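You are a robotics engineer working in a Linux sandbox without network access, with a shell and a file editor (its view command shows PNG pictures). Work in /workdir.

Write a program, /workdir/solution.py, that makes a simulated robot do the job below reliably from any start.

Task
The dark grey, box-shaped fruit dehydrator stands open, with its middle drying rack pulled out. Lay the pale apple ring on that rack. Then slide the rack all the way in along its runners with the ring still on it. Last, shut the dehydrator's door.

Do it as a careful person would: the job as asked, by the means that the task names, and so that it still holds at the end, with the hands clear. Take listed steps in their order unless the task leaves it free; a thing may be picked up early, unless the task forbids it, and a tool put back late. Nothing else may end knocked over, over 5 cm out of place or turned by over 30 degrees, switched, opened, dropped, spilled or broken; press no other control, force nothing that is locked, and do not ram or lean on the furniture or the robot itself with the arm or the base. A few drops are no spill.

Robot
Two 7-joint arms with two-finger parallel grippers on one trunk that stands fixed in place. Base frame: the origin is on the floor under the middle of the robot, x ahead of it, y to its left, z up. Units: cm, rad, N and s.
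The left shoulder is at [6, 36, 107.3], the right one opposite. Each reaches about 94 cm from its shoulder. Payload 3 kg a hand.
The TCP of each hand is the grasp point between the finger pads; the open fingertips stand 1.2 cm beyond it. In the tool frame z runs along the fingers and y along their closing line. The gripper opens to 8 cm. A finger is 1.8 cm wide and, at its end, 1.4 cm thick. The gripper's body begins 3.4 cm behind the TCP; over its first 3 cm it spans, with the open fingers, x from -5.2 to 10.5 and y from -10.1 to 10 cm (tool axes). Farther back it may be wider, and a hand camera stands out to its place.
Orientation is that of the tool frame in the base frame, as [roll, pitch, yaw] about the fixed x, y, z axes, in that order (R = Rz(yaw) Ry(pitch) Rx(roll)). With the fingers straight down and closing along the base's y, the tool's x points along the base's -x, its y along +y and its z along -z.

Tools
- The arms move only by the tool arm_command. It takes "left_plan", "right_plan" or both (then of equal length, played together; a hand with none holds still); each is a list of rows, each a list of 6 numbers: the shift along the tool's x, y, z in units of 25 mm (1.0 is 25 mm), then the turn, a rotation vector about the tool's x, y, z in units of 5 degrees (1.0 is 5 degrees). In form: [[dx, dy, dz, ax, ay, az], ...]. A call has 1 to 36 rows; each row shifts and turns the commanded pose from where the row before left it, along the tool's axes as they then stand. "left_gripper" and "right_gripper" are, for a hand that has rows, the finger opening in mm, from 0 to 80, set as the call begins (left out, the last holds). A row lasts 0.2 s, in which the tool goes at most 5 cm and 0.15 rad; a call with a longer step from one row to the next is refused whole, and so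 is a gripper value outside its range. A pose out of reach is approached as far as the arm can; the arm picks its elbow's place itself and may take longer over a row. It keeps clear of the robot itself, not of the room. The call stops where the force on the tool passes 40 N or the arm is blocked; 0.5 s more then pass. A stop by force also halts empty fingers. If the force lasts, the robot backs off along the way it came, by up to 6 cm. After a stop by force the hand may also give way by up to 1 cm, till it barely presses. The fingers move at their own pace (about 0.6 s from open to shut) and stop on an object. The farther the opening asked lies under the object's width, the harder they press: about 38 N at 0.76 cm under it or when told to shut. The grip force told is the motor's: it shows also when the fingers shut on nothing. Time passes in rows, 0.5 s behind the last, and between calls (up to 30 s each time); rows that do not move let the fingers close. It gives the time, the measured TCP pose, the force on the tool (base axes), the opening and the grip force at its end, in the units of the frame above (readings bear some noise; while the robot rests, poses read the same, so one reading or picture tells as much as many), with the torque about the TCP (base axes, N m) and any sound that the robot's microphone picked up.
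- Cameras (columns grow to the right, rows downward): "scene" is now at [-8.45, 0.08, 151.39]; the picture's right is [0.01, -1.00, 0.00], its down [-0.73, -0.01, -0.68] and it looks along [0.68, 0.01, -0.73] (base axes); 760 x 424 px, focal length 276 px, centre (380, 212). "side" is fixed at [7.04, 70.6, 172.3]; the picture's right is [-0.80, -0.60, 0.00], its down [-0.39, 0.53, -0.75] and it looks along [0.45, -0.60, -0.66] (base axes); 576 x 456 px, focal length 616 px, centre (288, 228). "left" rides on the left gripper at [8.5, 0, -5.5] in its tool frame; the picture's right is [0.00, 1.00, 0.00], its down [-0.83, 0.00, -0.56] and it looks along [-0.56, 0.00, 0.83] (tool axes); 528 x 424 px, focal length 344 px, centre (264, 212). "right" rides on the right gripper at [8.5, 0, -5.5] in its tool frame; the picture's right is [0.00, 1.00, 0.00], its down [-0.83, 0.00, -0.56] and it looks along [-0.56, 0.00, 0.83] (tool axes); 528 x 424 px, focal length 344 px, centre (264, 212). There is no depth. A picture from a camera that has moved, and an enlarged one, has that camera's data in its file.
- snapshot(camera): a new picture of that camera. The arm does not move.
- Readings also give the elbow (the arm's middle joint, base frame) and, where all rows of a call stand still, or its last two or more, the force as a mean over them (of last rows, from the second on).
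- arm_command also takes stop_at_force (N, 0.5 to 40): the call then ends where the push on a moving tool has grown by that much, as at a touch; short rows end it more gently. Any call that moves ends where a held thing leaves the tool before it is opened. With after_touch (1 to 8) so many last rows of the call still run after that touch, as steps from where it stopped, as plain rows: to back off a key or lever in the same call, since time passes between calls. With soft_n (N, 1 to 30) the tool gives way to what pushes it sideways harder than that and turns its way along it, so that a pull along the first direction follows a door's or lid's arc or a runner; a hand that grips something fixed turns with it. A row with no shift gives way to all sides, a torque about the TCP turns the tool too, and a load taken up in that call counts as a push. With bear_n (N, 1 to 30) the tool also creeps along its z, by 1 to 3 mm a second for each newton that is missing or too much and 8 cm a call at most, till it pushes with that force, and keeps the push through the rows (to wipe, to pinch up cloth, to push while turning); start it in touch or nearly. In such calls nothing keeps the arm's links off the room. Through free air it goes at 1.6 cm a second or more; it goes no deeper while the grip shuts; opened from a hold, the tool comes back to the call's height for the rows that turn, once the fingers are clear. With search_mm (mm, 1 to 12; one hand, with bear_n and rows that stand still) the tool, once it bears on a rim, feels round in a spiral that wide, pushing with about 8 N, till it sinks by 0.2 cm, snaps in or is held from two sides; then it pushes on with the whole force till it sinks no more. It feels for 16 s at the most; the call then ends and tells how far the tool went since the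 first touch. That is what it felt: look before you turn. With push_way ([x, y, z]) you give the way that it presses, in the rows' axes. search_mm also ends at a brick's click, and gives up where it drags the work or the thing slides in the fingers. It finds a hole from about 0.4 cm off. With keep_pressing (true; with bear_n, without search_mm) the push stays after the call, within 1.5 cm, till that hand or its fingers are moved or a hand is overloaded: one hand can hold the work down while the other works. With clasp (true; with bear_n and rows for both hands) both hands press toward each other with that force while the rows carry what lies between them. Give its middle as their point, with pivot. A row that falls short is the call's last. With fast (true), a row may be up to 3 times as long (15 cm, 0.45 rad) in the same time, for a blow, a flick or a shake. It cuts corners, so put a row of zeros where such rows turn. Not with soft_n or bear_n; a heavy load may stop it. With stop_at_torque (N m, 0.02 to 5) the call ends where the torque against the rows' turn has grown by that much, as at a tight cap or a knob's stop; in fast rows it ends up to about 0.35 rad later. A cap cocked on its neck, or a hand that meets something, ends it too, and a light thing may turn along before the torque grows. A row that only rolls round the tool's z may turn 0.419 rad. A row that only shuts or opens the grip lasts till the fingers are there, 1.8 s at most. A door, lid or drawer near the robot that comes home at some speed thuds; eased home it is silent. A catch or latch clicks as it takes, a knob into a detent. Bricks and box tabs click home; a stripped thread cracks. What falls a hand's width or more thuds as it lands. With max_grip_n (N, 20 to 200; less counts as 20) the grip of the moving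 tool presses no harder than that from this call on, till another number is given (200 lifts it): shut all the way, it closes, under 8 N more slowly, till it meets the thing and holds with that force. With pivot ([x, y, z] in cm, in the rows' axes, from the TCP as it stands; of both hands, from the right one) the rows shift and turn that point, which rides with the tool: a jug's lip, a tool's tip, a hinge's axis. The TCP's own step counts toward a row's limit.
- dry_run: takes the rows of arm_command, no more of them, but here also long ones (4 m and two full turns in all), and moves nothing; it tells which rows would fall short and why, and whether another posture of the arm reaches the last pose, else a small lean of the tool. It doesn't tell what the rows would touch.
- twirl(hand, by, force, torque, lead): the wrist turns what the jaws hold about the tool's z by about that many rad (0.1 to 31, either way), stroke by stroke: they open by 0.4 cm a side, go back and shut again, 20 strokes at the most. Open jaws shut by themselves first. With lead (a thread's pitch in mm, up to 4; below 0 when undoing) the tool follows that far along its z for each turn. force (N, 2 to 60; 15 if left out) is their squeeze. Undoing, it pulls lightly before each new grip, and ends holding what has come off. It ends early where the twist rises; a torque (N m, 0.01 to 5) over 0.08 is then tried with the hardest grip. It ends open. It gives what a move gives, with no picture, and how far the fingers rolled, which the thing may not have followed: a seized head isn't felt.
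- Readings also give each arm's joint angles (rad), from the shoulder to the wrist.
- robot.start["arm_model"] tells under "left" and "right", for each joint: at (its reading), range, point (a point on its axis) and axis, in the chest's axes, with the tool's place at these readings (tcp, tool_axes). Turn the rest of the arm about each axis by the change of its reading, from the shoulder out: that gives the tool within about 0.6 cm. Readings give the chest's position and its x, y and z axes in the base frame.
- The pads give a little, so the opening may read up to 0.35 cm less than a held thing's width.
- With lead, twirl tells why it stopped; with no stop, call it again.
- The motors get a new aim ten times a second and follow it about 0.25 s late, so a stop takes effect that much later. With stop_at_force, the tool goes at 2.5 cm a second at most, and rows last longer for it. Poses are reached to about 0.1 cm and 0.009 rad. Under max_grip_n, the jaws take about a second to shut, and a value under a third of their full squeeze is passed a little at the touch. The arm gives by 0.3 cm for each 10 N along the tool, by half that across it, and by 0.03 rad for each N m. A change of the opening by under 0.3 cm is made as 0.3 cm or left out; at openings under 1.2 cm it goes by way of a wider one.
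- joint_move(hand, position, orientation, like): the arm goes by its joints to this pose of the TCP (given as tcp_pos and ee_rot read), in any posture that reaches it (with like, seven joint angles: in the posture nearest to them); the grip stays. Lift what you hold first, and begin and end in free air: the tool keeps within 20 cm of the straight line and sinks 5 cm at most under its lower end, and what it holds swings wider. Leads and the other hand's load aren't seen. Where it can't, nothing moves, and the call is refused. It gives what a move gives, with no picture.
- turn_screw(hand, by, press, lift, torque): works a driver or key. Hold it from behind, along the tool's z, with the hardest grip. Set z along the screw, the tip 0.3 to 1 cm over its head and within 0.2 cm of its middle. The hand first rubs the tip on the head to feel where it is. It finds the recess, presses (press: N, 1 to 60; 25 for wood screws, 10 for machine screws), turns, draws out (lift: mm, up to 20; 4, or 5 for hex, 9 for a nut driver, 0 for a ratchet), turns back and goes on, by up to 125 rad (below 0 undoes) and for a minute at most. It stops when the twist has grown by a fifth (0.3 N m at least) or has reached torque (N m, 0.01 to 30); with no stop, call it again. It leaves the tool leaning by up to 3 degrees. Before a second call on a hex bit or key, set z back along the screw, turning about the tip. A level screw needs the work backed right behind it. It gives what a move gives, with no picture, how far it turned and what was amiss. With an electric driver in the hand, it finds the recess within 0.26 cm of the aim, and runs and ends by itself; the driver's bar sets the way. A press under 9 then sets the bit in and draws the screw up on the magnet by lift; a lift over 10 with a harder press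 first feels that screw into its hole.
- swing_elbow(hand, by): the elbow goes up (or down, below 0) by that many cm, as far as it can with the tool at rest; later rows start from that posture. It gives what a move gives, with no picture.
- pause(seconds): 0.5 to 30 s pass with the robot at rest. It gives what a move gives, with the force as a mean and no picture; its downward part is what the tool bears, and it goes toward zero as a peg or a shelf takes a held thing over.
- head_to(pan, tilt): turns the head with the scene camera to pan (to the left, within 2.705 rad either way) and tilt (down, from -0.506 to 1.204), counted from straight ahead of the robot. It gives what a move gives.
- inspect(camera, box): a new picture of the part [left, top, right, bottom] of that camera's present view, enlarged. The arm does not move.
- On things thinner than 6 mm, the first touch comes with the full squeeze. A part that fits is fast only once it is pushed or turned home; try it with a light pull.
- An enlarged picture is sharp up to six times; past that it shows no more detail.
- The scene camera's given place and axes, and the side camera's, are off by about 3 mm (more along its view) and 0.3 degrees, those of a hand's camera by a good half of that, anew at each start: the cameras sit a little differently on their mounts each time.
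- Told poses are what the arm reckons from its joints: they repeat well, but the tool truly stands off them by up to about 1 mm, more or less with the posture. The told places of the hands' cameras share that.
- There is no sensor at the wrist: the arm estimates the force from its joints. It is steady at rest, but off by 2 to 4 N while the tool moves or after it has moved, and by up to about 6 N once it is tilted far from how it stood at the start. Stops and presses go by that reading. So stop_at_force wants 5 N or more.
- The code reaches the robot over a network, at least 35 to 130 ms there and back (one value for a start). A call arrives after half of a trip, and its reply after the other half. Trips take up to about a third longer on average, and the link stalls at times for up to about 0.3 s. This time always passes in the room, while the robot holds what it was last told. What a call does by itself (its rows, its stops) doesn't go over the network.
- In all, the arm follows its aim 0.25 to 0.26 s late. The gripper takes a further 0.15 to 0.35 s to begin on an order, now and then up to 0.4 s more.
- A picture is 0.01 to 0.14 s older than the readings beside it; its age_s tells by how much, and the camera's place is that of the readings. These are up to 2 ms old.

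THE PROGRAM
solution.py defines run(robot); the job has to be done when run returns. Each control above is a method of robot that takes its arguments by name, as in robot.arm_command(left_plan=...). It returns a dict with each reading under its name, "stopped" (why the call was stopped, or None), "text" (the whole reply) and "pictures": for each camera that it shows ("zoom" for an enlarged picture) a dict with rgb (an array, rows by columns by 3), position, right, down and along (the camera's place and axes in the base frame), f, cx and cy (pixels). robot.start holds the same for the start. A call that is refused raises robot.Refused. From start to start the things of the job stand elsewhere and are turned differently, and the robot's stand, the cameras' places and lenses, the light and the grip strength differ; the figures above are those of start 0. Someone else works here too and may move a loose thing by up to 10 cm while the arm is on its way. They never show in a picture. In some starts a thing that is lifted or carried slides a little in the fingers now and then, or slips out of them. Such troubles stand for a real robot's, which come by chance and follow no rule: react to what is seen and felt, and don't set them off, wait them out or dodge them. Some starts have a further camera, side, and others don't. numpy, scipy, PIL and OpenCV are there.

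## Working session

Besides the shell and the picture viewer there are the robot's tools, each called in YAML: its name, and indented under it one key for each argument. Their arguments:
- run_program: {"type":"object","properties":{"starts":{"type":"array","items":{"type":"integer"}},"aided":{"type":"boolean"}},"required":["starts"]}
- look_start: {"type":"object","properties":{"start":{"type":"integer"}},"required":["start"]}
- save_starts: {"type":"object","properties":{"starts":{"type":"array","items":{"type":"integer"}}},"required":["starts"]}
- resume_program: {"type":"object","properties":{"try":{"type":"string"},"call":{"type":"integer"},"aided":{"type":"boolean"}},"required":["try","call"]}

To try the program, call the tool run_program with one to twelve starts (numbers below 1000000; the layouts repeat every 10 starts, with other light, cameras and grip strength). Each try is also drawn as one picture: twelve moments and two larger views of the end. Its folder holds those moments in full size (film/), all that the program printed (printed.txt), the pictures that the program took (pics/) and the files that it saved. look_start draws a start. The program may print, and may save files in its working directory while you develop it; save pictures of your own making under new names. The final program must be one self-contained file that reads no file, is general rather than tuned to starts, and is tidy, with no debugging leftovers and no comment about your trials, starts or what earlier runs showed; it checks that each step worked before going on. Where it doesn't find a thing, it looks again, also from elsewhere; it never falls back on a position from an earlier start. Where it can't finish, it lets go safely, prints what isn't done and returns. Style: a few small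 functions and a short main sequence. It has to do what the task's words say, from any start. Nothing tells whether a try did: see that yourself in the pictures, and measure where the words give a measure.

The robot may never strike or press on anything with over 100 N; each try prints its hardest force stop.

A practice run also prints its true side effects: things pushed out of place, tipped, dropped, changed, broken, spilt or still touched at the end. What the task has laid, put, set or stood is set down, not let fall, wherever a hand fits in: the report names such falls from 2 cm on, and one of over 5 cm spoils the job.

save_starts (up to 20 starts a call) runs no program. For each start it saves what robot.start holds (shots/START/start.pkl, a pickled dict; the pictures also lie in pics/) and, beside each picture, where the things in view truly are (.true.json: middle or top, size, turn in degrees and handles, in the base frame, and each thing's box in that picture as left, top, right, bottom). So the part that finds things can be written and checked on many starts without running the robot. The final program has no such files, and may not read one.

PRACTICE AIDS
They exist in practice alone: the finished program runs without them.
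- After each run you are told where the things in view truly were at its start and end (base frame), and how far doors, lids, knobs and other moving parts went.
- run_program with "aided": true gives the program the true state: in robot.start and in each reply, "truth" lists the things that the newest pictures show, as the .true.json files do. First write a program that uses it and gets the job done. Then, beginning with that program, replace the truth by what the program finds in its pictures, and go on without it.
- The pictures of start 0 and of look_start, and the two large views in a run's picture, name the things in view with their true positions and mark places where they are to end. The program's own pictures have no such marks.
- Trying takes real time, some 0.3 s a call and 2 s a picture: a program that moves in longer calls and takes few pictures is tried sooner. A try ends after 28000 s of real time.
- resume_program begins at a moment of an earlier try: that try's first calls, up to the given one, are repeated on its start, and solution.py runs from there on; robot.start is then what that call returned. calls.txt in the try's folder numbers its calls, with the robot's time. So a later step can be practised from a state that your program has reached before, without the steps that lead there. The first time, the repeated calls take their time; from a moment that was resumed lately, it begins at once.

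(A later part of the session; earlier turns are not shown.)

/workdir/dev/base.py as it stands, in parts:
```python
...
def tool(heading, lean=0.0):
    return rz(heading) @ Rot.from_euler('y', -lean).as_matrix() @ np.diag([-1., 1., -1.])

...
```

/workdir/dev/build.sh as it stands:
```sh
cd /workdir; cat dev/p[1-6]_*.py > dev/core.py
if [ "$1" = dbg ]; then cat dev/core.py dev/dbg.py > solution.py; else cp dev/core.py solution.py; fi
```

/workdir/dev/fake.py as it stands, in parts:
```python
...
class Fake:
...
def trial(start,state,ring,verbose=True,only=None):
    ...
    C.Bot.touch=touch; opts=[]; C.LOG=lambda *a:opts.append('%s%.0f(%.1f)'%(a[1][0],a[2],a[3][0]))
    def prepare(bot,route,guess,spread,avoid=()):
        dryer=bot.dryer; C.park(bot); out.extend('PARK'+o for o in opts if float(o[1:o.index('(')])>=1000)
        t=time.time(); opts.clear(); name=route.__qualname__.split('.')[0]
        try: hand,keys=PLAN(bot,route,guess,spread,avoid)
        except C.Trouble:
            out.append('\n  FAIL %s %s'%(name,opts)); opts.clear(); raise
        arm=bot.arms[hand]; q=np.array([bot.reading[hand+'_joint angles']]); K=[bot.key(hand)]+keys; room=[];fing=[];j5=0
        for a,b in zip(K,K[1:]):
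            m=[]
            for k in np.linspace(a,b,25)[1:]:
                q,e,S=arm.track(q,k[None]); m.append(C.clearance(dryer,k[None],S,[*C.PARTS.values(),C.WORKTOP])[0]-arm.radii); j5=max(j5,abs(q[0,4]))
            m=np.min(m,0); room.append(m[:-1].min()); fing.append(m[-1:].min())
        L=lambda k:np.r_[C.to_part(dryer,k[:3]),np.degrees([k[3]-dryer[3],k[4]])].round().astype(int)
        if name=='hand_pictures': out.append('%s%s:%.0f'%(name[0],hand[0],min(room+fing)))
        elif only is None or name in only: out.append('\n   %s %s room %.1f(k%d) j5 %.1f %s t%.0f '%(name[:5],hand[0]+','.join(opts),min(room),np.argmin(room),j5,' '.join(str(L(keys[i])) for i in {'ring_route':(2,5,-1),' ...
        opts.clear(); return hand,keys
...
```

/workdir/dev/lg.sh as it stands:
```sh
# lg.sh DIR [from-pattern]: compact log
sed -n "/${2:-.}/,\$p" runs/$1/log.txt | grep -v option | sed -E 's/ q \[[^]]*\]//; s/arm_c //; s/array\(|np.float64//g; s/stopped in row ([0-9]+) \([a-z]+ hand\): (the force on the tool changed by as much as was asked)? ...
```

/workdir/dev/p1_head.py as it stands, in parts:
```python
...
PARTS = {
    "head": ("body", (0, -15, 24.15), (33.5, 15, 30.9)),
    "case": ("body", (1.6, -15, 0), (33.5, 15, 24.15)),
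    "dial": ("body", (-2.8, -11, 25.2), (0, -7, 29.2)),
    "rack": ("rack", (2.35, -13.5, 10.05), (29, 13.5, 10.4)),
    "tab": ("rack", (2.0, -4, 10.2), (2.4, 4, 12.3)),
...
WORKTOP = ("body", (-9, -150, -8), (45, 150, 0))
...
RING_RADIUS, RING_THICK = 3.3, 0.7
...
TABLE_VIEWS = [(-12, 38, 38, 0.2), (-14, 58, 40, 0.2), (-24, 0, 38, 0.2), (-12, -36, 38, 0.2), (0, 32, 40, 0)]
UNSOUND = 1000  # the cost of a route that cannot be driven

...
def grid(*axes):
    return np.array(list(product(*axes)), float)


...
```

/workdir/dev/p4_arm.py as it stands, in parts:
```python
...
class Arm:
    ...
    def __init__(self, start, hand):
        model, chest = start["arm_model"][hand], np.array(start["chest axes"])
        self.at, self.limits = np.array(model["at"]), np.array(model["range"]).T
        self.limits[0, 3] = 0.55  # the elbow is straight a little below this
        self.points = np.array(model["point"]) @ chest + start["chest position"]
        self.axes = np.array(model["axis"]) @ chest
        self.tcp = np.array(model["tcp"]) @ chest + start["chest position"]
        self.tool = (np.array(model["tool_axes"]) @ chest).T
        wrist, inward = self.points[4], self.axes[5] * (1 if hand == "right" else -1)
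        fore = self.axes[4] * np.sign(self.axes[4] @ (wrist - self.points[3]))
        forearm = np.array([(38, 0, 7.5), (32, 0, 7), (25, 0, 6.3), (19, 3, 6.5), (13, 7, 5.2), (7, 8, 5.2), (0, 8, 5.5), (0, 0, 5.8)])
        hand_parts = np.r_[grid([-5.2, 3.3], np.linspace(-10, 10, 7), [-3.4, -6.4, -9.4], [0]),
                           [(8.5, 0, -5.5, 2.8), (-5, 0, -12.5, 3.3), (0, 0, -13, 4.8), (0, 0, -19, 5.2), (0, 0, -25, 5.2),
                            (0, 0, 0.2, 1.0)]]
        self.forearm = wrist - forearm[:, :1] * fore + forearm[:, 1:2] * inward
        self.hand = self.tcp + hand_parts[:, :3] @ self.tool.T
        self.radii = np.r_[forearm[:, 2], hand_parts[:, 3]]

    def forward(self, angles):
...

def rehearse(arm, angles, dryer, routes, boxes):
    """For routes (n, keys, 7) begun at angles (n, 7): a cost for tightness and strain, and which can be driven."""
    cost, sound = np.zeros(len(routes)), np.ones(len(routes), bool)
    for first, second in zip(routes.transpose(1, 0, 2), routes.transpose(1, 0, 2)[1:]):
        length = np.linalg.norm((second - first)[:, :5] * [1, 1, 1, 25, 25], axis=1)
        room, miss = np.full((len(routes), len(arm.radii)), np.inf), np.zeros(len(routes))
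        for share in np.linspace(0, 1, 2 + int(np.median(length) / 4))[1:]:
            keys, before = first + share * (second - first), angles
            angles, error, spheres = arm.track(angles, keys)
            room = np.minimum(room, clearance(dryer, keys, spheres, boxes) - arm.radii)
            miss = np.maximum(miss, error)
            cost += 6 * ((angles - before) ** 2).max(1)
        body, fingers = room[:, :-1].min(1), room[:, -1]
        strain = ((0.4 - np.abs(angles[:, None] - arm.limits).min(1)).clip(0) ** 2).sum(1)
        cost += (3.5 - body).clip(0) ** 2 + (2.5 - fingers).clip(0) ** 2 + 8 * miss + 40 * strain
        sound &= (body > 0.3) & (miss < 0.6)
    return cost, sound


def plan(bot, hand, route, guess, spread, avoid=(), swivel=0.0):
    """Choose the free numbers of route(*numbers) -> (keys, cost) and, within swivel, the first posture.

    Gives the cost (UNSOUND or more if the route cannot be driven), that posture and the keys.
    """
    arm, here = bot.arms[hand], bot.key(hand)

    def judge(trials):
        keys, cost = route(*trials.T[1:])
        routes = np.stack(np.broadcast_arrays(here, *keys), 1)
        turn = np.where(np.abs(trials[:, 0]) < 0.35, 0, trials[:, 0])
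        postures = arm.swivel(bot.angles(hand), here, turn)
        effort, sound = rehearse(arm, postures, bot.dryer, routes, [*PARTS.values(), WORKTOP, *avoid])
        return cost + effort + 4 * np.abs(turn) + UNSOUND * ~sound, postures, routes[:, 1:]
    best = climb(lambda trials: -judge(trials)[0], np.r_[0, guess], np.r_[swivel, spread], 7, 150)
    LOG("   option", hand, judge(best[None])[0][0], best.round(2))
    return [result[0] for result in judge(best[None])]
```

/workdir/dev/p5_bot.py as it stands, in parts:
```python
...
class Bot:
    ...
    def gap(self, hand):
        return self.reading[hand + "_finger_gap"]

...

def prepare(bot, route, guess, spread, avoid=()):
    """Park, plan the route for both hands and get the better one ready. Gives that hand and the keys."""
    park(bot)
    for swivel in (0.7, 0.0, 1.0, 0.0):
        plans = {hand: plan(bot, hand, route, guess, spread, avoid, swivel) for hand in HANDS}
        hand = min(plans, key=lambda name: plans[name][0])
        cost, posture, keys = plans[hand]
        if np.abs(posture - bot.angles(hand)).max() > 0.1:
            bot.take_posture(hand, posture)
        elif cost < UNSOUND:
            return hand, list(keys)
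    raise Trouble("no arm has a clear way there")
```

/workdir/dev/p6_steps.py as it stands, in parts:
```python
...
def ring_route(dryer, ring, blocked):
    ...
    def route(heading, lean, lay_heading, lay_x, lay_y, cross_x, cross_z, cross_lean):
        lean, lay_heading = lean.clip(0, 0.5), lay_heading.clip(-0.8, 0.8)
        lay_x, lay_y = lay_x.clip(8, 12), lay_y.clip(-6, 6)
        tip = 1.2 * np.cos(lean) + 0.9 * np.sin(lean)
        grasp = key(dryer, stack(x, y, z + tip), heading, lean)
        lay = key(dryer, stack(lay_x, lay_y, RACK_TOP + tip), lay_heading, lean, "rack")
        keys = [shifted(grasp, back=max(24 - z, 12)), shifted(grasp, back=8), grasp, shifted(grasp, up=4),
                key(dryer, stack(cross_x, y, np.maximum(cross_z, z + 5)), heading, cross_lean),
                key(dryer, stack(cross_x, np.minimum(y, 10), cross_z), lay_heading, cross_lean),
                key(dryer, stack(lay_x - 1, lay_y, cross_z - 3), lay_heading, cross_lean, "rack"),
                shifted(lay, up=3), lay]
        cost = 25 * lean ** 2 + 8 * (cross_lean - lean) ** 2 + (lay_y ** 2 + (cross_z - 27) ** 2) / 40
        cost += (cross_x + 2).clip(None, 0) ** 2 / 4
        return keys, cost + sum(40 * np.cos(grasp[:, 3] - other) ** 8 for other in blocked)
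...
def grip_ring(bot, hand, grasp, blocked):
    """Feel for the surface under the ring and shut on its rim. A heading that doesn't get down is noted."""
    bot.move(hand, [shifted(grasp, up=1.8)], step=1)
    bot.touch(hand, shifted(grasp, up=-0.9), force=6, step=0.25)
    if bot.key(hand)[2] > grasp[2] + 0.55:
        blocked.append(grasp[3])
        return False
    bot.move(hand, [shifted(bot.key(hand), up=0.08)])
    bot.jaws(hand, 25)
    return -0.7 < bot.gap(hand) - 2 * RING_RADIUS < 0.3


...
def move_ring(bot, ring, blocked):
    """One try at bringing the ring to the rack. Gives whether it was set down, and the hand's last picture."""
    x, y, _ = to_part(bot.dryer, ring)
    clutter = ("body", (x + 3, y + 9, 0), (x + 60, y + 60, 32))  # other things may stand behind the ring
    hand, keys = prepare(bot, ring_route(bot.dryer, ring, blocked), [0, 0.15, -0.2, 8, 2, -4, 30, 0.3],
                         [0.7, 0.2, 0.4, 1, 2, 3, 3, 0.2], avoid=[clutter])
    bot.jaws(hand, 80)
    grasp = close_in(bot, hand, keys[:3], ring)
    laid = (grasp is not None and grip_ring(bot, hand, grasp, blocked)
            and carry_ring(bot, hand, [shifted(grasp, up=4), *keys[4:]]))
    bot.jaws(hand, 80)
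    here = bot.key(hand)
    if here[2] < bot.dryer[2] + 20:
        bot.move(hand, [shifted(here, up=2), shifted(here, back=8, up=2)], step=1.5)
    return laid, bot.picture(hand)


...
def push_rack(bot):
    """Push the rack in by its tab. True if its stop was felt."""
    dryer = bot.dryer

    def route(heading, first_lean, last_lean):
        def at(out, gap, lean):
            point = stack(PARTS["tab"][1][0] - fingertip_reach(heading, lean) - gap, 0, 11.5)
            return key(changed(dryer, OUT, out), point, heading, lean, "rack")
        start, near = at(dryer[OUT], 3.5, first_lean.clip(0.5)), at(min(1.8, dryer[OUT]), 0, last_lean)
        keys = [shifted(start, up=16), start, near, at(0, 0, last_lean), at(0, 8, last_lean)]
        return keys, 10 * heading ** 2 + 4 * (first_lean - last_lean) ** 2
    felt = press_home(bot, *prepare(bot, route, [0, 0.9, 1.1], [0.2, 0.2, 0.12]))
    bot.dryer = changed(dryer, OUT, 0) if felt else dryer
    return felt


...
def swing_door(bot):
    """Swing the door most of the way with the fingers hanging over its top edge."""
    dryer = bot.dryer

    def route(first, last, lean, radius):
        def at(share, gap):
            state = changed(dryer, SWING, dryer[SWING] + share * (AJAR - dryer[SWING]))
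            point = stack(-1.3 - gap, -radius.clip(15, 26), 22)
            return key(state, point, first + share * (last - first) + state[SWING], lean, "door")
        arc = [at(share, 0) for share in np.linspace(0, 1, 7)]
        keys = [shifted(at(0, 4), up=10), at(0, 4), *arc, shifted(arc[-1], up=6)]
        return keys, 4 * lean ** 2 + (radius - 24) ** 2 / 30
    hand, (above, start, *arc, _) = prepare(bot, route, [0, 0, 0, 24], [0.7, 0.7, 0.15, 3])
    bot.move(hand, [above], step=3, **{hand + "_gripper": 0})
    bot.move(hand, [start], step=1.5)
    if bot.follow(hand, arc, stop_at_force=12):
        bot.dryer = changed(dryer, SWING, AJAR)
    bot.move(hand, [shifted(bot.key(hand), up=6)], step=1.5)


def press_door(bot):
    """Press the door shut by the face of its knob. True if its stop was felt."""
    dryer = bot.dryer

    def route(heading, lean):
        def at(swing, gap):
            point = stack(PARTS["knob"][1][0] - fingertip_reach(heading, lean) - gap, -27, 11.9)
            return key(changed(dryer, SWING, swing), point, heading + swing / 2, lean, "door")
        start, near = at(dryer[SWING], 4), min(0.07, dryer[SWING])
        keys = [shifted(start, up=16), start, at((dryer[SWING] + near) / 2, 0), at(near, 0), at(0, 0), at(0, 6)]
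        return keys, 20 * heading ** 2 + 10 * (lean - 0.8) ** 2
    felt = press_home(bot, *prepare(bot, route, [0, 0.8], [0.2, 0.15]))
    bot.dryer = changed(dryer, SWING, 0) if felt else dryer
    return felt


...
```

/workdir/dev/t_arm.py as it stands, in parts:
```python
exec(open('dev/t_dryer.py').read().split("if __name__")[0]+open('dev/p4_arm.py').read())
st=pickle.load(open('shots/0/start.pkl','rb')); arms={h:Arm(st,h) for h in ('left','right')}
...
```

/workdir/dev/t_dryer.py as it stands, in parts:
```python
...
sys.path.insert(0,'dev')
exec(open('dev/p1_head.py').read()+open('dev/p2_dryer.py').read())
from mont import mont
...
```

run_program:
  starts: [12,13,14,15,16,17,18,19]

```text
start 12: the program ran to its end; ended at 256 s after 68 calls; force stops 0; side effects: none; picture: runs/009_start12/film.png
truly, at the start (base frame, cm): apple ring middle [62.0, 52.0, 87.7], turned 180.0 degrees; middle drying tray top [55.0, 0.0, 96.4], turned -180.0 degrees; middle drying tray middle [56.3, 0.0, 96.2], slid to 18.0 (shut 0.0, open 20.0); dehydrator door middle [43.9, 19.5, 98.0], turned to 110.0 degrees (shut 0.0, open 110.0); dehydrator dial middle [57.4, -9.0, 113.2], turned to 0.0 degrees (shut 0.0, open 150.0); top drying tray middle [74.3, 0.0, 103.2], slid to 0.0 (shut 0.0, open 20.0); fruit dehydrator middle [75.2, 0.0, 101.5], turned -90.0 degrees
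truly, at the end (base frame, cm): apple ring middle [66.0, 0.8, 96.7], turned 146.0 degrees; middle drying tray top [73.0, 0.0, 96.4], turned -180.0 degrees; middle drying tray middle [74.3, 0.0, 96.2], slid to 0.0 (shut 0.0, open 20.0); dehydrator door middle [59.3, -0.2, 98.0], turned to 0.0 degrees (shut 0.0, open 110.0)
truly, parts that move: middle drying tray slides from 0 (shut) to 200 (open) mm: 180 at the start, -0 to 180 on the way, 0 at the end; dehydrator door turns from 0 (shut) to 110 (open) degrees: 110 at the start, 0 to 110 on the way, 0 at the end; dehydrator dial turns from 0 (shut) to 150 (open) degrees: 0 at the start, 0 to 0 on the way, 0 at the end; top drying tray slides from 0 (shut) to 200 (open) mm: 0 at the start, 0 to 0 on the way, 0 at the end; steriliser thermostat turns from 0 (shut) to 160 (open) degrees: 0 at the start, 0 to 0 on the way, 0 at the end; bottom drying tray slides from 0 (shut) to 200 (open) mm: 0 at the start, 0 to 0 on the way, 0 at the end

start 13: the program ran to its end; ended at 227 s after 61 calls; force stops 0; side effects: none; picture: runs/009_start13/film.png
truly, at the start (base frame, cm): apple ring middle [62.0, 35.9, 87.7], turned 180.0 degrees; middle drying tray top [55.0, 0.0, 96.4], turned 180.0 degrees; middle drying tray middle [56.3, 0.0, 96.2], slid to 18.0 (shut 0.0, open 20.0); dehydrator door middle [44.0, 19.5, 98.0], turned to 110.0 degrees (shut 0.0, open 110.0); dehydrator dial middle [57.4, -9.0, 113.2], turned to 0.0 degrees (shut 0.0, open 150.0); fruit dehydrator middle [75.2, 0.0, 101.5], turned -90.0 degrees; top drying tray middle [74.3, 0.0, 103.2], slid to 0.0 (shut 0.0, open 20.0); apple ring board middle [62.0, 38.9, 86.7], turned 180.0 degrees; bottom drying tray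 middle [74.3, 0.0, 89.2], slid to 0.0 (shut 0.0, open 20.0); preserving jar middle [85.0, -40.0, 93.0], turned 180.0 degrees
truly, at the end (base frame, cm): apple ring middle [71.9, 6.8, 96.7], turned 147.0 degrees; middle drying tray top [73.0, 0.0, 96.4], turned 180.0 degrees; middle drying tray middle [74.3, 0.0, 96.2], slid to 0.0 (shut 0.0, open 20.0); dehydrator door middle [59.3, -0.2, 98.0], turned to 0.0 degrees (shut 0.0, open 110.0)
truly, parts that move: middle drying tray slides from 0 (shut) to 200 (open) mm: 180 at the start, 0 to 180 on the way, 0 at the end; dehydrator door turns from 0 (shut) to 110 (open) degrees: 110 at the start, 0 to 110 on the way, 0 at the end; dehydrator dial turns from 0 (shut) to 150 (open) degrees: 0 at the start, 0 to 0 on the way, 0 at the end; top drying tray slides from 0 (shut) to 200 (open) mm: 0 at the start, 0 to 0 on the way, 0 at the end; bottom drying tray slides from 0 (shut) to 200 (open) mm: 0 at the start, 0 to 0 on the way, 0 at the end

start 14: the program ran to its end; ended at 370 s after 129 calls; force stops 1, the hardest at 40 N; side effects: none; picture: runs/009_start14/film.png
truly, at the start (base frame, cm): apple ring middle [62.0, 42.9, 87.7], turned 180.0 degrees; middle drying tray top [55.0, -5.0, 96.4], turned -180.0 degrees; middle drying tray middle [56.3, -5.0, 96.2], slid to 18.0 (shut 0.0, open 20.0); dehydrator door middle [43.9, 14.5, 98.0], turned to 110.0 degrees (shut 0.0, open 110.0); dehydrator dial middle [57.4, -14.0, 113.2], turned to 0.0 degrees (shut 0.0, open 150.0); fruit dehydrator middle [75.2, -5.0, 101.5], turned -90.0 degrees; top drying tray middle [74.3, -5.0, 103.2], slid to 0.0 (shut 0.0, open 20.0); apple ring board middle [62.0, 45.9, 86.7], turned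 180.0 degrees; bottom drying tray middle [74.3, -5.0, 89.2], slid to 0.0 (shut 0.0, open 20.0); preserving jar middle [85.0, -45.0, 93.0], turned -180.0 degrees; tongs middle [86.5, 41.4, 87.5], turned -90.0 degrees
truly, at the end (base frame, cm): apple ring middle [61.9, 43.4, 87.7], turned -165.0 degrees; middle drying tray top [57.3, -11.7, 96.4], turned -173.0 degrees; middle drying tray middle [58.6, -11.5, 96.2], slid to 17.98 (shut 0.0, open 20.0); dehydrator door middle [43.8, 4.2, 98.0], turned to 101.8 degrees (shut 0.0, open 110.0); dehydrator dial middle [60.7, -20.3, 113.2], turned to 0.0 degrees (shut 0.0, open 150.0)
truly, parts that move: middle drying tray slides from 0 (shut) to 200 (open) mm: 180 at the start, 179.8 to 180 on the way, 179.8 at the end; dehydrator door turns from 0 (shut) to 110 (open) degrees: 110 at the start, 100.9 to 110 on the way, 101.8 at the end; dehydrator dial turns from 0 (shut) to 150 (open) degrees: 0 at the start, 0 to 0 on the way, 0 at the end; top drying tray slides from 0 (shut) to 200 (open) mm: 0 at the start, 0 to 0 on the way, 0 at the end; bottom drying tray slides from 0 (shut) to 200 (open) mm: 0 at the start, 0 to 0.1 on the way, 0 at the end; steriliser thermostat turns from 0 (shut) to 160 (open) degrees: 0 at the start, 0 to 0 on the way, 0 at the end
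Not done: lay_ring, slide_rack_in, shut_door: the apple ring could not be brought to the rack

start 15: the program ran to its end; ended at 287 s after 78 calls; force stops 0; side effects: none; picture: runs/009_start15/film.png
truly, at the start (base frame, cm): apple ring middle [62.0, 41.1, 87.7], turned 180.0 degrees; middle drying tray top [55.0, 10.0, 96.4], turned 180.0 degrees; middle drying tray middle [56.3, 10.0, 96.2], slid to 18.0 (shut 0.0, open 20.0); dehydrator door middle [44.0, 29.5, 98.0], turned to 110.0 degrees (shut 0.0, open 110.0); dehydrator dial middle [57.4, 1.0, 113.2], turned to 0.0 degrees (shut 0.0, open 150.0); fruit dehydrator middle [75.3, 10.0, 101.5], turned -90.0 degrees; top drying tray middle [74.3, 10.0, 103.2], slid to 0.0 (shut 0.0, open 20.0); apple ring board middle [62.0, 44.1, 86.7], turned 180.0 degrees; bottom drying tray middle [74.3, 10.0, 89.2], slid to 0.0 (shut 0.0, open 20.0)
truly, at the end (base frame, cm): apple ring middle [66.3, 13.0, 96.7], turned -113.0 degrees; middle drying tray middle [74.3, 10.0, 96.2], slid to 0.0 (shut 0.0, open 20.0); dehydrator door middle [59.3, 9.8, 98.0], turned to 0.0 degrees (shut 0.0, open 110.0)
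truly, parts that move: middle drying tray slides from 0 (shut) to 200 (open) mm: 180 at the start, -0 to 180 on the way, 0 at the end; dehydrator door turns from 0 (shut) to 110 (open) degrees: 110 at the start, 0 to 110 on the way, 0 at the end; dehydrator dial turns from 0 (shut) to 150 (open) degrees: 0 at the start, 0 to 0 on the way, 0 at the end; top drying tray slides from 0 (shut) to 200 (open) mm: 0 at the start, 0 to 0 on the way, 0 at the end; bottom drying tray slides from 0 (shut) to 200 (open) mm: 0 at the start, 0 to 0 on the way, 0 at the end

start 16: the program ran to its end; ended at 222 s after 58 calls; force stops 0; side effects: none; picture: runs/009_start16/film.png
truly, at the start (base frame, cm): apple ring middle [47.3, 47.4, 87.7], turned -135.0 degrees; middle drying tray top [67.2, 17.7, 96.4], turned -135.0 degrees; middle drying tray middle [68.1, 18.6, 96.2], slid to 18.0 (shut 0.0, open 20.0); dehydrator door middle [45.6, 23.6, 98.0], turned to 110.0 degrees (shut 0.0, open 110.0); dehydrator dial middle [75.2, 13.0, 113.2], turned to 0.0 degrees (shut 0.0, open 150.0); apple ring board middle [45.2, 49.6, 86.7], turned -135.0 degrees; top drying tray middle [80.8, 31.3, 103.2], slid to 0.0 (shut 0.0, open 20.0); fruit dehydrator middle [81.5, 32.0, 101.5], turned -45.0 degrees
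truly, at the end (base frame, cm): apple ring middle [74.5, 26.0, 96.7], turned -166.0 degrees; middle drying tray top [79.9, 30.4, 96.4], turned -135.0 degrees; middle drying tray middle [80.8, 31.3, 96.2], slid to 0.0 (shut 0.0, open 20.0); dehydrator door middle [70.3, 20.5, 98.0], turned to 0.0 degrees (shut 0.0, open 110.0)
truly, parts that move: middle drying tray slides from 0 (shut) to 200 (open) mm: 180 at the start, -0 to 180 on the way, 0 at the end; dehydrator door turns from 0 (shut) to 110 (open) degrees: 110 at the start, 0 to 110 on the way, 0 at the end; dehydrator dial turns from 0 (shut) to 150 (open) degrees: 0 at the start, 0 to 0 on the way, 0 at the end; top drying tray slides from 0 (shut) to 200 (open) mm: 0 at the start, 0 to 0 on the way, 0 at the end; bottom drying tray slides from 0 (shut) to 200 (open) mm: 0 at the start, 0 to 0 on the way, 0 at the end

start 17: the program ran to its end; ended at 249 s after 67 calls; force stops 0; side effects: none; picture: runs/009_start17/film.png
truly, at the start (base frame, cm): apple ring middle [62.0, 56.4, 87.7], turned 180.0 degrees; middle drying tray top [55.0, 0.0, 96.4], turned -180.0 degrees; middle drying tray middle [56.3, 0.0, 96.2], slid to 18.0 (shut 0.0, open 20.0); dehydrator door middle [43.9, 19.5, 98.0], turned to 110.0 degrees (shut 0.0, open 110.0); dehydrator dial middle [57.4, -9.0, 113.2], turned to 0.0 degrees (shut 0.0, open 150.0); top drying tray middle [74.3, 0.0, 103.2], slid to 0.0 (shut 0.0, open 20.0); fruit dehydrator middle [75.2, 0.0, 101.5], turned -90.0 degrees; bottom drying tray middle [74.3, 0.0, 89.2], slid to 0.0 (shut 0.0, open 20.0); apple ring board middle [62.0, 59.4, 86.7], turned 180.0 degrees
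truly, at the end (base frame, cm): apple ring middle [66.1, 0.3, 96.7], turned 147.0 degrees; middle drying tray top [73.0, 0.0, 96.4], turned -180.0 degrees; middle drying tray middle [74.3, 0.0, 96.2], slid to 0.0 (shut 0.0, open 20.0); dehydrator door middle [59.3, -0.2, 98.0], turned to 0.0 degrees (shut 0.0, open 110.0)
truly, parts that move: middle drying tray slides from 0 (shut) to 200 (open) mm: 180 at the start, -0 to 180 on the way, 0 at the end; dehydrator door turns from 0 (shut) to 110 (open) degrees: 110 at the start, 0 to 110 on the way, 0 at the end; dehydrator dial turns from 0 (shut) to 150 (open) degrees: 0 at the start, 0 to 0 on the way, 0 at the end; top drying tray slides from 0 (shut) to 200 (open) mm: 0 at the start, 0 to 0 on the way, 0 at the end; bottom drying tray slides from 0 (shut) to 200 (open) mm: 0 at the start, 0 to 0 on the way, 0 at the end; steriliser thermostat turns from 0 (shut) to 160 (open) degrees: 0 at the start, 0 to 0 on the way, 0 at the end

start 18: the program ran to its end; ended at 219 s after 58 calls; force stops 0; side effects: none; picture: runs/009_start18/film.png
truly, at the start (base frame, cm): apple ring middle [47.4, 50.3, 87.7], turned -135.0 degrees; middle drying tray top [67.2, 10.6, 96.4], turned -135.0 degrees; middle drying tray middle [68.1, 11.5, 96.2], slid to 18.0 (shut 0.0, open 20.0); dehydrator door middle [45.6, 16.6, 98.0], turned to 110.0 degrees (shut 0.0, open 110.0); dehydrator dial middle [75.2, 5.9, 113.2], turned to 0.0 degrees (shut 0.0, open 150.0); fruit dehydrator middle [81.5, 24.9, 101.5], turned -45.0 degrees; top drying tray middle [80.8, 24.2, 103.2], slid to 0.0 (shut 0.0, open 20.0); apple ring board middle [45.3, 52.4, 86.7], turned -135.0 degrees; bottom drying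 tray middle [80.8, 24.2, 89.2], slid to 0.0 (shut 0.0, open 20.0)
truly, at the end (base frame, cm): apple ring middle [74.8, 18.8, 96.7], turned -159.0 degrees; middle drying tray top [79.9, 23.3, 96.4], turned -135.0 degrees; middle drying tray middle [80.8, 24.2, 96.2], slid to 0.0 (shut 0.0, open 20.0); dehydrator door middle [70.3, 13.5, 98.0], turned to 0.0 degrees (shut 0.0, open 110.0); steriliser lid middle [19.8, 86.3, 115.0], turned -45.0 degrees
truly, parts that move: middle drying tray slides from 0 (shut) to 200 (open) mm: 180 at the start, -0 to 180 on the way, 0 at the end; dehydrator door turns from 0 (shut) to 110 (open) degrees: 110 at the start, 0 to 110 on the way, 0 at the end; dehydrator dial turns from 0 (shut) to 150 (open) degrees: 0 at the start, 0 to 0 on the way, 0 at the end; top drying tray slides from 0 (shut) to 200 (open) mm: 0 at the start, 0 to 0 on the way, 0 at the end; bottom drying tray slides from 0 (shut) to 200 (open) mm: 0 at the start, 0 to 0 on the way, 0 at the end; steriliser thermostat turns from 0 (shut) to 160 (open) degrees: 0 at the start, 0 to 0 on the way, 0 at the end

start 19: the program ran to its end; ended at 361 s after 116 calls; force stops 0; side effects: none; picture: runs/009_start19/film.png
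truly, at the start (base frame, cm): apple ring middle [84.0, 17.0, 87.7], turned 180.0 degrees; middle drying tray top [70.0, -25.0, 96.4], turned -180.0 degrees; middle drying tray middle [71.3, -25.0, 96.2], slid to 18.0 (shut 0.0, open 20.0); dehydrator door middle [58.9, -5.5, 98.0], turned to 110.0 degrees (shut 0.0, open 110.0); dehydrator dial middle [72.4, -34.0, 113.2], turned to 0.0 degrees (shut 0.0, open 150.0); top drying tray middle [89.3, -25.0, 103.2], slid to 0.0 (shut 0.0, open 20.0); fruit dehydrator middle [90.2, -25.0, 101.5], turned -90.0 degrees; apple ring board middle [84.0, 20.0, 86.7], turned 180.0 degrees
truly, at the end (base frame, cm): apple ring middle [90.5, 19.9, 87.7], turned 174.0 degrees; middle drying tray top [70.0, -25.0, 96.4], turned -180.0 degrees; middle drying tray middle [71.3, -25.0, 96.2], slid to 18.0 (shut 0.0, open 20.0); dehydrator door middle [58.9, -5.5, 98.0], turned to 110.0 degrees (shut 0.0, open 110.0)
truly, parts that move: middle drying tray slides from 0 (shut) to 200 (open) mm: 180 at the start, 180 to 180 on the way, 180 at the end; dehydrator door turns from 0 (shut) to 110 (open) degrees: 110 at the start, 110 to 110 on the way, 110 at the end; dehydrator dial turns from 0 (shut) to 150 (open) degrees: 0 at the start, 0 to 0 on the way, 0 at the end; top drying tray slides from 0 (shut) to 200 (open) mm: 0 at the start, 0 to 0 on the way, 0 at the end; bottom drying tray slides from 0 (shut) to 200 (open) mm: 0 at the start, 0 to 0 on the way, 0 at the end; steriliser thermostat turns from 0 (shut) to 160 (open) degrees: 0 at the start, 0 to 0 on the way, 0 at the end
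Not done: lay_ring, slide_rack_in, shut_door: the apple ring could not be brought to the rack
```

```bash
cd /workdir; W=120 sh dev/lg.sh 009_start14 '<< survey' | grep -v "snapshot\|<<\|>>" | head -48; echo; W=120 sh dev/lg.sh 009_start19 '<< survey' | grep -v "snapshot\|<<\|>>" | head -44
```

```text
 #7 t22 r 15 [ 32.18 -50.06 129.68] F [ 1.8 -1.6 -2.1] gap 8.0 gf 0.2 
 #8 head_to {'pan': 0.29224301110661705, 'tilt': 0.7}
find_ring ([63.32, 43.6 , 85.95]), [ 4.37, 48.36, 0. ])) 1.3s
 #10 t36 l 15 [ 61.35 42.29 111.19] F [-0.7 1.4 -2.2] gap 8.0 gf 0.1 
find_ring ([62.08, 42.97, 87.42]), [ 3.13, 47.73, 1.47])) 0.5s
 #12 t44 l 6 [61.59 42.51 96.6 ] F [ 1.2 -0.8 -1.8] gap 8.0 gf 0.0 
find_ring ([62.06, 42.95, 87.49]), [ 3.11, 47.71, 1.54])) 0.5s
 #14 t47 l 3 [62.04 42.95 90.73] F [ 0.8 1.3 -0.1] gap 8.0 gf 0.1 
find_ring ([62.03, 42.93, 87.52]), [ 3.07, 47.69, 1.57])) 0.7s
 #16 t49 l 1 [62.08 42.92 90.62] F [ 1.5 -0.5 -0.5] gap 8.0 gf 0.0 
 #17 t51 l 11 [62.04 42.87 88.74] F [ 0.7 -0.2 -1.1] gap 8.0 gf 0.0 STOP10 ; the commanded pose now lies on the row's li
 #18 t52 l 1 [62.02 42.89 88.75] F [ 1.2 -0.2 -2.6] gap 8.0 gf 0.2 
 #19 t55 l 6 [62.02 42.85 88.78] F [ 0.3 -1.1 -2.2] gap 6.24 gf 17.1 
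 #20 t56 l 2 [62.06 42.98 92.84] F [ 0.7 2.5 -3.9] gap 6.24 gf 17.5 
 #21 t59 l 11 [ 55.82 43.62 117.03] F [ 0. 0.8 -3. ] gap 6.24 gf 17.4 
 #22 t63 l 16 [ 56.03 5.57 117.07] F [-3.7 12.6 -1.6] gap 6.16 gf 17.7 
 #23 t65 l 6 [ 47.87 -4.17 114.23] F [ 2.4 1.7 -1.6] gap 5.86 gf 17.1 
 #24 t66 l 6 [ 48.4 -3.97 106.5 ] F [ 0.7 -1.4 0.6] gap 5.86 gf 17.5 STOP5 the force on the tool passed its limit at 40 
 #25 t74 l 36 [ 56.09 20.04 117.07] F [ 0.9 -0.8 -2.7] gap 5.82 gf 16.3 
 #26 t82 l 36 [ 58.91 43.31 105.75] F [ 0.7 0.9 -0.3] gap 5.82 gf 16.9 
 #27 t86 l 19 [62.08 42.93 89.2 ] F [-1.3 2.1 9.3] gap 5.83 gf 16.1 
 #28 t89 l 6 [62.06 42.93 89.21] F [ 0. 0.1 -1.8] gap 8.0 gf 0.0 
 #29 t91 l 8 [61.45 42.43 98.56] F [ 0.3 -0.2 -3.3] gap 8.0 gf 0.2 
find_ring ([62.4 , 43.19, 87.48]), [ 3.45, 47.95, 1.53])) 1.2s
 #31 t97 l 16 [ 32.04 49.97 130.06] F [ 1.8 1.2 -0.1] gap 8.0 gf 0.1 
 #32 t107 l 14 [ 60.21 41.39 111.02] F [-0.2 2. -1.1] gap 8.0 gf 0.1 
find_ring ([62.44, 43.17, 87.42]), [ 3.49, 47.93, 1.47])) 0.6s
 #34 t114 l 6 [61.61 42.6 96.73] F [ 1.6 -0.9 -2.5] gap 8.0 gf 0.1 
find_ring ([62.42, 43.16, 87.48]), [ 3.46, 47.92, 1.53])) 0.6s
 #36 t118 l 3 [62.44 43.21 90.73] F [ 0.2 -1.4 -0.9] gap 8.0 gf 0.0 
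find_ring ([62.37, 43.13, 87.51]), [ 3.42, 47.89, 1.57])) 0.5s
 #38 t119 l 1 [62.37 43.18 90.65] F [ 0. -0.4 -1.2] gap 8.0 gf 0.0 
 #39 t122 l 11 [62.38 43.16 88.74] F [ 1. 0.5 -2.7] gap 8.0 gf 0.0 STOP11 ; the commanded pose now lies on the row's lin
 #40 t123 l 1 [62.39 43.15 88.75] F [ 0.9 0.3 -2.5] gap 8.0 gf 0.1 
 #41 t126 l 6 [62.38 43.15 88.77] F [ 1.2 1.4 -2.6] gap 5.83 gf 17.6 
 #42 t128 l 6 [62.37 43.15 88.77] F [ 1.2 1.4 -2.6] gap 8.0 gf 0.1 
 #43 t130 l 8 [61.56 42.55 98.72] F [ 0.7 1.1 -1.4] gap 8.0 gf 0.0 
find_ring ([62.43, 43.14, 87.5 ]), [ 3.48, 47.9 , 1.55])) 2.2s
 #45 t136 l 16 [ 31.98 50. 130.01] F [ 0.6 0.8 -1.7] gap 8.0 gf 0.0 
 #46 t146 l 15 [ 60.49 41.65 110.95] F [ 0.6 1.1 -1.9] gap 8.0 gf 0.0 
find_ring ([62.46, 43.19, 87.41]), [ 3.5 , 47.95, 1.46])) 0.6s
 #48 t153 l 6 [61.73 42.68 96.65] F [-0.3 2.3 -3. ] gap 8.0 gf 0.0 
find_ring ([62.4 , 43.16, 87.48]), [ 3.45, 47.92, 1.53])) 0.6s
 #50 t157 l 3 [62.45 43.21 90.72] F [0.4 1. 0.1] gap 8.0 gf 0.1 
find_ring ([62.41, 43.16, 87.56]), [ 3.46, 47.92, 1.61])) 0.7s
 #52 t158 l 1 [62.47 43.24 90.64] F [ 1.8 0. -1.8] gap 8.0 gf 0.1 
 #53 t161 l 11 [62.41 43.18 88.75] F [ 1.4 1. -1.8] gap 8.0 gf 0.0 STOP11 ; the commanded pose now lies on the row's lin
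 #54 t162 l 1 [62.43 43.17 88.85] F [ 0.2 2.6 -1.7] gap 8.0 gf 0.0 

 #7 t19 r 9 [ 32. -50.12 129.96] F [-0.1 -1.6 -2.2] gap 8.0 gf 0.1 
 #8 head_to {'pan': -0.039596803412681465, 'tilt': 0.7}
find_ring ([87.45, 17.44, 86.27]), [13.84, 42.88, 0. ])) 0.5s
 #10 t33 l 26 [ 81.77 14.7 110.75] F [-1. 0. -2.2] gap 8.0 gf 0.1 
find_ring ([84.16, 16.93, 87.24]), [10.55, 42.37, 0.97])) 1.3s
 #12 t40 l 6 [82.25 15.96 96.26] F [-0.2 1. -1.1] gap 8.0 gf 0.1 
find_ring ([84.13, 16.94, 87.37]), [10.52, 42.38, 1.11])) 2.5s
 #14 t44 l 3 [84.14 16.99 90.86] F [-1.2 0.9 -0.6] gap 8.0 gf 0.1 
find_ring ([91.64, 21.34, 87.21]), [18.02, 46.79, 0.94])) 1.8s
 #16 t46 l 8 [ 82.27 15.89 100.44] F [ 0.2 0. -1.8] gap 8.0 gf 0.0 
find_ring ([89.82, 20.57, 87.36]), [16.2 , 46.02, 1.1 ])) 1.9s
 #18 t54 l 24 [ 31.91 49.83 130.19] F [-1.1 -1. -0.9] gap 8.0 gf 0.1 
 #19 t67 l 26 [ 82.14 17.97 110.09] F [-0.9 -0.7 -1. ] gap 8.0 gf 0.1 
find_ring ([89.81, 20.5 , 87.27]), [16.19, 45.95, 1. ])) 0.5s
 #21 t74 l 6 [87.18 19.71 96.18] F [-1.6 0. -1.4] gap 8.0 gf 0.2 
find_ring ([89.76, 20.53, 87.4 ]), [16.14, 45.98, 1.13])) 1.2s
 #23 t77 l 3 [89.77 20.51 90.81] F [-0.7 1.4 -1.5] gap 8.0 gf 0.0 
find_ring ([89.75, 20.51, 87.45]), [16.13, 45.96, 1.18])) 0.5s
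 #25 t78 l 1 [89.78 20.48 90.73] F [-1.1 1.6 -1.7] gap 8.0 gf 0.0 
 #26 t81 l 11 [89.76 20.43 88.84] F [-1.7 -0.1 -0.8] gap 8.0 gf 0.1 STOP11 ; the commanded pose now lies on the row's li
 #27 t82 l 1 [89.76 20.43 88.94] F [-1.3 0.5 -1.3] gap 8.0 gf 0.1 
 #28 t85 l 6 [89.77 20.47 88.86] F [-0.9 1.2 -2.2] gap 5.84 gf 17.9 
 #29 t87 l 6 [89.77 20.47 88.86] F [-0.8 1.2 -2.3] gap 8.0 gf 0.0 
 #30 t89 l 8 [87.12 19.6 98.41] F [-1.2 2.1 -3.5] gap 8.0 gf 0.0 
find_ring ([89.88, 20.4 , 87.35]), [16.26, 45.85, 1.08])) 1.1s
 #32 t96 l 24 [ 31.94 50.07 129.8 ] F [ 0.5 0.4 -0.6] gap 8.0 gf 0.0 
 #33 t110 l 26 [ 81.67 17.6 109.72] F [-0.6 0.9 -0.4] gap 8.0 gf 0.2 
find_ring ([89.93, 20.42, 87.27]), [16.31, 45.87, 1. ])) 0.8s
 #35 t118 l 6 [87.19 19.47 96.15] F [-0.5 0.7 -0.1] gap 8.0 gf 0.1 
find_ring ([89.85, 20.41, 87.41]), [16.23, 45.86, 1.14])) 0.6s
 #37 t122 l 3 [89.87 20.45 90.91] F [-1.1 0.3 0. ] gap 8.0 gf 0.1 
find_ring ([89.85, 20.39, 87.42]), [16.23, 45.84, 1.16])) 0.6s
 #39 t123 l 1 [89.86 20.43 90.63] F [-0.9 0.3 0.3] gap 8.0 gf 0.1 
 #40 t126 l 11 [89.83 20.32 88.85] F [-2.4 0. -0.1] gap 8.0 gf 0.1 STOP11 ; the commanded pose now lies on the row's lin
 #41 t126 l 1 [89.84 20.33 88.85] F [-2.5 0. 0.2] gap 8.0 gf 0.0 
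 #42 t129 l 6 [89.82 20.4 88.84] F [-0.7 -1.3 0.2] gap 5.83 gf 17.2 
 #43 t131 l 6 [89.82 20.4 88.84] F [-0.8 -1.3 0. ] gap 8.0 gf 0.1 
 #44 t134 l 8 [87.04 19.4 98.22] F [-1.7 0.6 -1.4] gap 8.0 gf 0.0 
find_ring ([89.99, 20.34, 87.4 ]), [16.37, 45.79, 1.13])) 1.2s
 #46 t141 l 24 [ 31.9 49.74 130.03] F [-0.7 1.3 -2.1] gap 8.0 gf 0.0 
 #47 t154 l 25 [ 82.09 18.53 110.1 ] F [-0.9 0.5 -1.7] gap 8.0 gf 0.0 
find_ring ([90.04, 20.28, 87.25]), [16.42, 45.73, 0.99])) 0.5s
 #49 t162 l 6 [87.25 19.51 96.11] F [-0.8 -0.7 -1.2] gap 8.0 gf 0.0 
find_ring ([89.98, 20.32, 87.41]), [16.36, 45.77, 1.14])) 0.5s
```

```bash
cd /workdir; for d in 12 13 15 16 17 18; do echo $d $(sed -n '/>> grip_ring/,/<< carry/p' runs/009_start$d/log.txt | grep -o "gap [0-9.]*" | awk '{printf $2" "}') "|" $(grep -c ">> close_in" runs/009_start$d/log.txt) $(grep -o "heard.*" runs/009_start$d/log.txt); done
python3 - <<'E'
s=open('dev/p4_arm.py').read()
a=s.index("        forearm = np.array("); b=s.index("        self.forearm =")
s=s[:a]+s[b:]
s=s.replace("""        self.forearm = wrist - forearm[:, :1] * fore + forearm[:, 1:2] * inward
        self.hand = self.tcp + hand_parts[:, :3] @ self.tool.T
        self.radii = np.r_[forearm[:, 2], hand_parts[:, 3]]
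""","""        palm = grid([-5.2, 3.3], np.linspace(-10, 10, 7), [-3.4, -6.4, -9.4], [0])
        forearm, hand_parts = np.array(FOREARM), np.r_[palm, WRIST, TIPS]
        self.forearm = wrist - forearm[:, :1] * fore + forearm[:, 1:2] * inward
        self.hand = self.tcp + hand_parts[:, :3] @ self.tool.T
        self.radii = np.r_[forearm[:, 2], hand_parts[:, 3]]
""")
s=s.replace("def rehearse(arm, angles, dryer, routes, boxes):","def rehearse(arm, angles, dryer, routes, boxes, pushing):")
s=s.replace("body, fingers = room[:, :-1].min(1), room[:, -1]","body, tips = room[:, :-len(TIPS)].min(1), room[:, -len(TIPS):].min(1)")
s=s.replace("""        cost += (3.5 - body).clip(0) ** 2 + (2.5 - fingers).clip(0) ** 2 + 8 * miss + 40 * strain
""","""        cost += (3.5 - body).clip(0) ** 2 + 8 * miss + 40 * strain
        cost += (2.5 - room[:, -1]).clip(0) ** 2 if pushing else 3 * (3.5 - tips).clip(0) ** 2
""")
s=s.replace("avoid=(), swivel=0.0):","swivel=0.0, avoid=(), pushing=False):").replace("[*PARTS.values(), WORKTOP, *avoid])","[*PARTS.values(), WORKTOP, *avoid], pushing)")
open('dev/p4_arm.py','w').write(s)
s=open('dev/p1_head.py').read()
s=s.replace("UNSOUND = 1000","""
# Spheres round the arm. Forearm: (back from the wrist, inward, radius). Others: (x, y, z, radius) in the tool frame.
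FOREARM = [(38, 0, 7.5), (32, 0, 7), (25, 0, 6.3), (19, 3, 6.5), (13, 7, 5.2), (7, 8, 5.2), (0, 8, 5.5), (0, 0, 5.8)]
WRIST = [(8.5, 0, -5.5, 2.8), (-5, 0, -12.5, 3.3), (0, 0, -13, 4.8), (0, 0, -19, 5.2), (0, 0, -25, 5.2)]
TIPS = [(0, 4.4, 0, 1.2), (0, -4.4, 0, 1.2), (2.2, 0, 0, 1.2), (-2.2, 0, 0, 1.2), (0, 0, 0, 1.2)]  # fingers and ring
UNSOUND = 1000""")
open('dev/p1_head.py','w').write(s)
s=open('dev/p5_bot.py').read()
s=s.replace("def prepare(bot, route, guess, spread, avoid=()):","def prepare(bot, route, guess, spread, **options):").replace("spread, avoid, swivel) for","spread, swivel, **options) for")
open('dev/p5_bot.py','w').write(s)
s=open('dev/p6_steps.py').read()
s=s.replace("[0.2, 0.2, 0.12]))","[0.2, 0.2, 0.12], pushing=True))").replace("[0.7, 0.7, 0.15, 3])","[0.7, 0.7, 0.15, 3], pushing=True)").replace("[0.2, 0.15]))","[0.2, 0.15], pushing=True))")
s=s.replace("return -0.7 < bot.gap(hand) - 2 * RING_RADIUS < 0.3","return -1.1 < bot.gap(hand) - 2 * RING_RADIUS < 0.3")
s=s.replace("[0, 0.15, -0.2, 8, 2, -4, 30, 0.3]","[0, 0.15, -0.2, 8, 1, -5, 33, 0.3]").replace("(cross_z - 27) ** 2) / 40","(cross_z - 27) ** 2 / 2) / 20")
open('dev/p6_steps.py','w').write(s)
s=open('dev/fake.py').read()
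s=s.replace("spread,avoid=()):","spread,**kw):").replace("spread,avoid)","spread,**kw)").replace("m[:-1].min()); fing.append(m[-1:].min())","m[:-5].min()); fing.append(m[-5:].min())")
s=s.replace("j5 %.1f %s","j5 %.1f tips %s %s").replace("np.argmin(room),j5,","np.argmin(room),j5,np.round(fing,1) if name=='ring_route' else '',")
open('dev/fake.py','w').write(s)
E
sh dev/build.sh dbg; export OMP_NUM_THREADS=1; (python3 dev/fake.py 1 6 0  > /tmp/a.txt 2>&1 &  python3 dev/fake.py 9 8 5 > /tmp/b.txt 2>&1; wait); cat /tmp/a.txt /tmp/b.txt
```

```text
12 7.99 7.99 7.99 6.26 6.24 6.24 6.05 6.05 6.05 6.05 | 2 heard: thud heard: click
13 8.01 8.01 8.01 6.26 6.26 6.26 6.05 6.05 6.05 6.05 | 1 heard: thud heard: click
15 7.99 7.99 7.99 5.83 7.99 7.99 7.99 7.99 7.99 7.99 7.99 7.99 7.99 7.99 6.0 6.0 6.0 6.0 6.0 6.0 6.0 | 2 heard: thud heard: click
16 8.0 8.0 8.0 6.24 6.24 6.24 5.89 5.89 5.89 5.91 | 1 heard: click
17 8.01 8.01 8.01 6.26 6.26 6.26 5.95 5.95 5.95 5.95 | 2 heard: thud heard: click
18 7.99 7.99 7.99 6.26 6.26 6.26 5.86 5.86 5.83 5.83 | 1 heard: thud heard: click
[ 73.5 -25.   -0. ] [ 3.5 50.8  1.4] miss 0.3 52s hr:20 
   ring_ ll70(0.2),r2428(0.1) room 2.3(k8) j5 0.4 tips [23.6  9.1  1.2  1.4  6.3  3.   3.1  2.8 -0.2] [ 4 51  3 35  8] [ -4  10  35 -22  29] [-10   4  12 -22   8] t9  PARKl1031(0.0) hr:20 hr:20 hr:20 hr:28
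[69.61 20.19 45.  ] [ 3.5 35.   1.4] miss 0.0 44s hr:27 
   ring_ ll62(-0.1),r1615(0.5) room 2.3(k8) j5 0.2 tips [14.6  9.3  1.3  1.5  6.5  4.   3.9  2.9 -0.1] [ 4 35  3 37  3] [ -2  10  36 -10  11] [-10   1  12 -10   3] t9  hr:27 hr:27 hr:26 hr:27
[58.5 -5.  -0. ] [ 3.5 47.3  1.4] miss 1.8 44s hr:11 
   ring_ ll60(0.1),r2584(0.2) room 2.2(k8) j5 0.2 tips [23.9  9.3  1.3  1.5  6.5  3.5  3.5  2.9 -0.1] [ 4 47  3 36  3] [ -3  10  35 -15  11] [-10   1  12 -15   3] t8  hr:11 hr:11 hr:11 hr:11
[ 73.5 -25.   -0. ] [10.5 42.   1.4] miss 0.1 52s hr:21 
   ring_ ll73(0.1),r2097(0.3) room 2.2(k8) j5 0.5 tips [19.8  9.   1.1  1.3  6.3  4.1  4.1  2.7 -0.3] [10 42  3 34 11] [ -5  10  35 -20  31] [-10   4  12 -20  11] t8  hr:21 hr:21 hr:21 hr:28
[69.61 13.09 45.  ] [10.6 42.   1.4] miss 0.0 45s hr:28 
   ring_ ll62(0.0),r2292(0.1) room 2.2(k8) j5 0.3 tips [21.5  9.3  1.3  1.5  6.5  3.4  3.5  2.9 -0.1] [11 42  3 37  3] [ -3  10  35 -15  13] [-10   0  12 -15   3] t9  hr:28 hr:28 hr:26 hr:28
[58.5 10.  -0. ] [ 3.5 31.1  1.4] miss 0.0 58s hl:8 
   ring_ ll67(1.0),r3199(-0.3),l61(0.0),r2639(0.0) room 2.3(k8) j5 1.0 tips [10.8  9.3  1.3  1.5  6.5  3.7  3.7  2.9 -0.1] [ 4 31  3 36  2] [ -3  10  35 -17  10] [-10   1  12 -17   2] t16  hl:18 hl:18 hl:16 hl:16
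```

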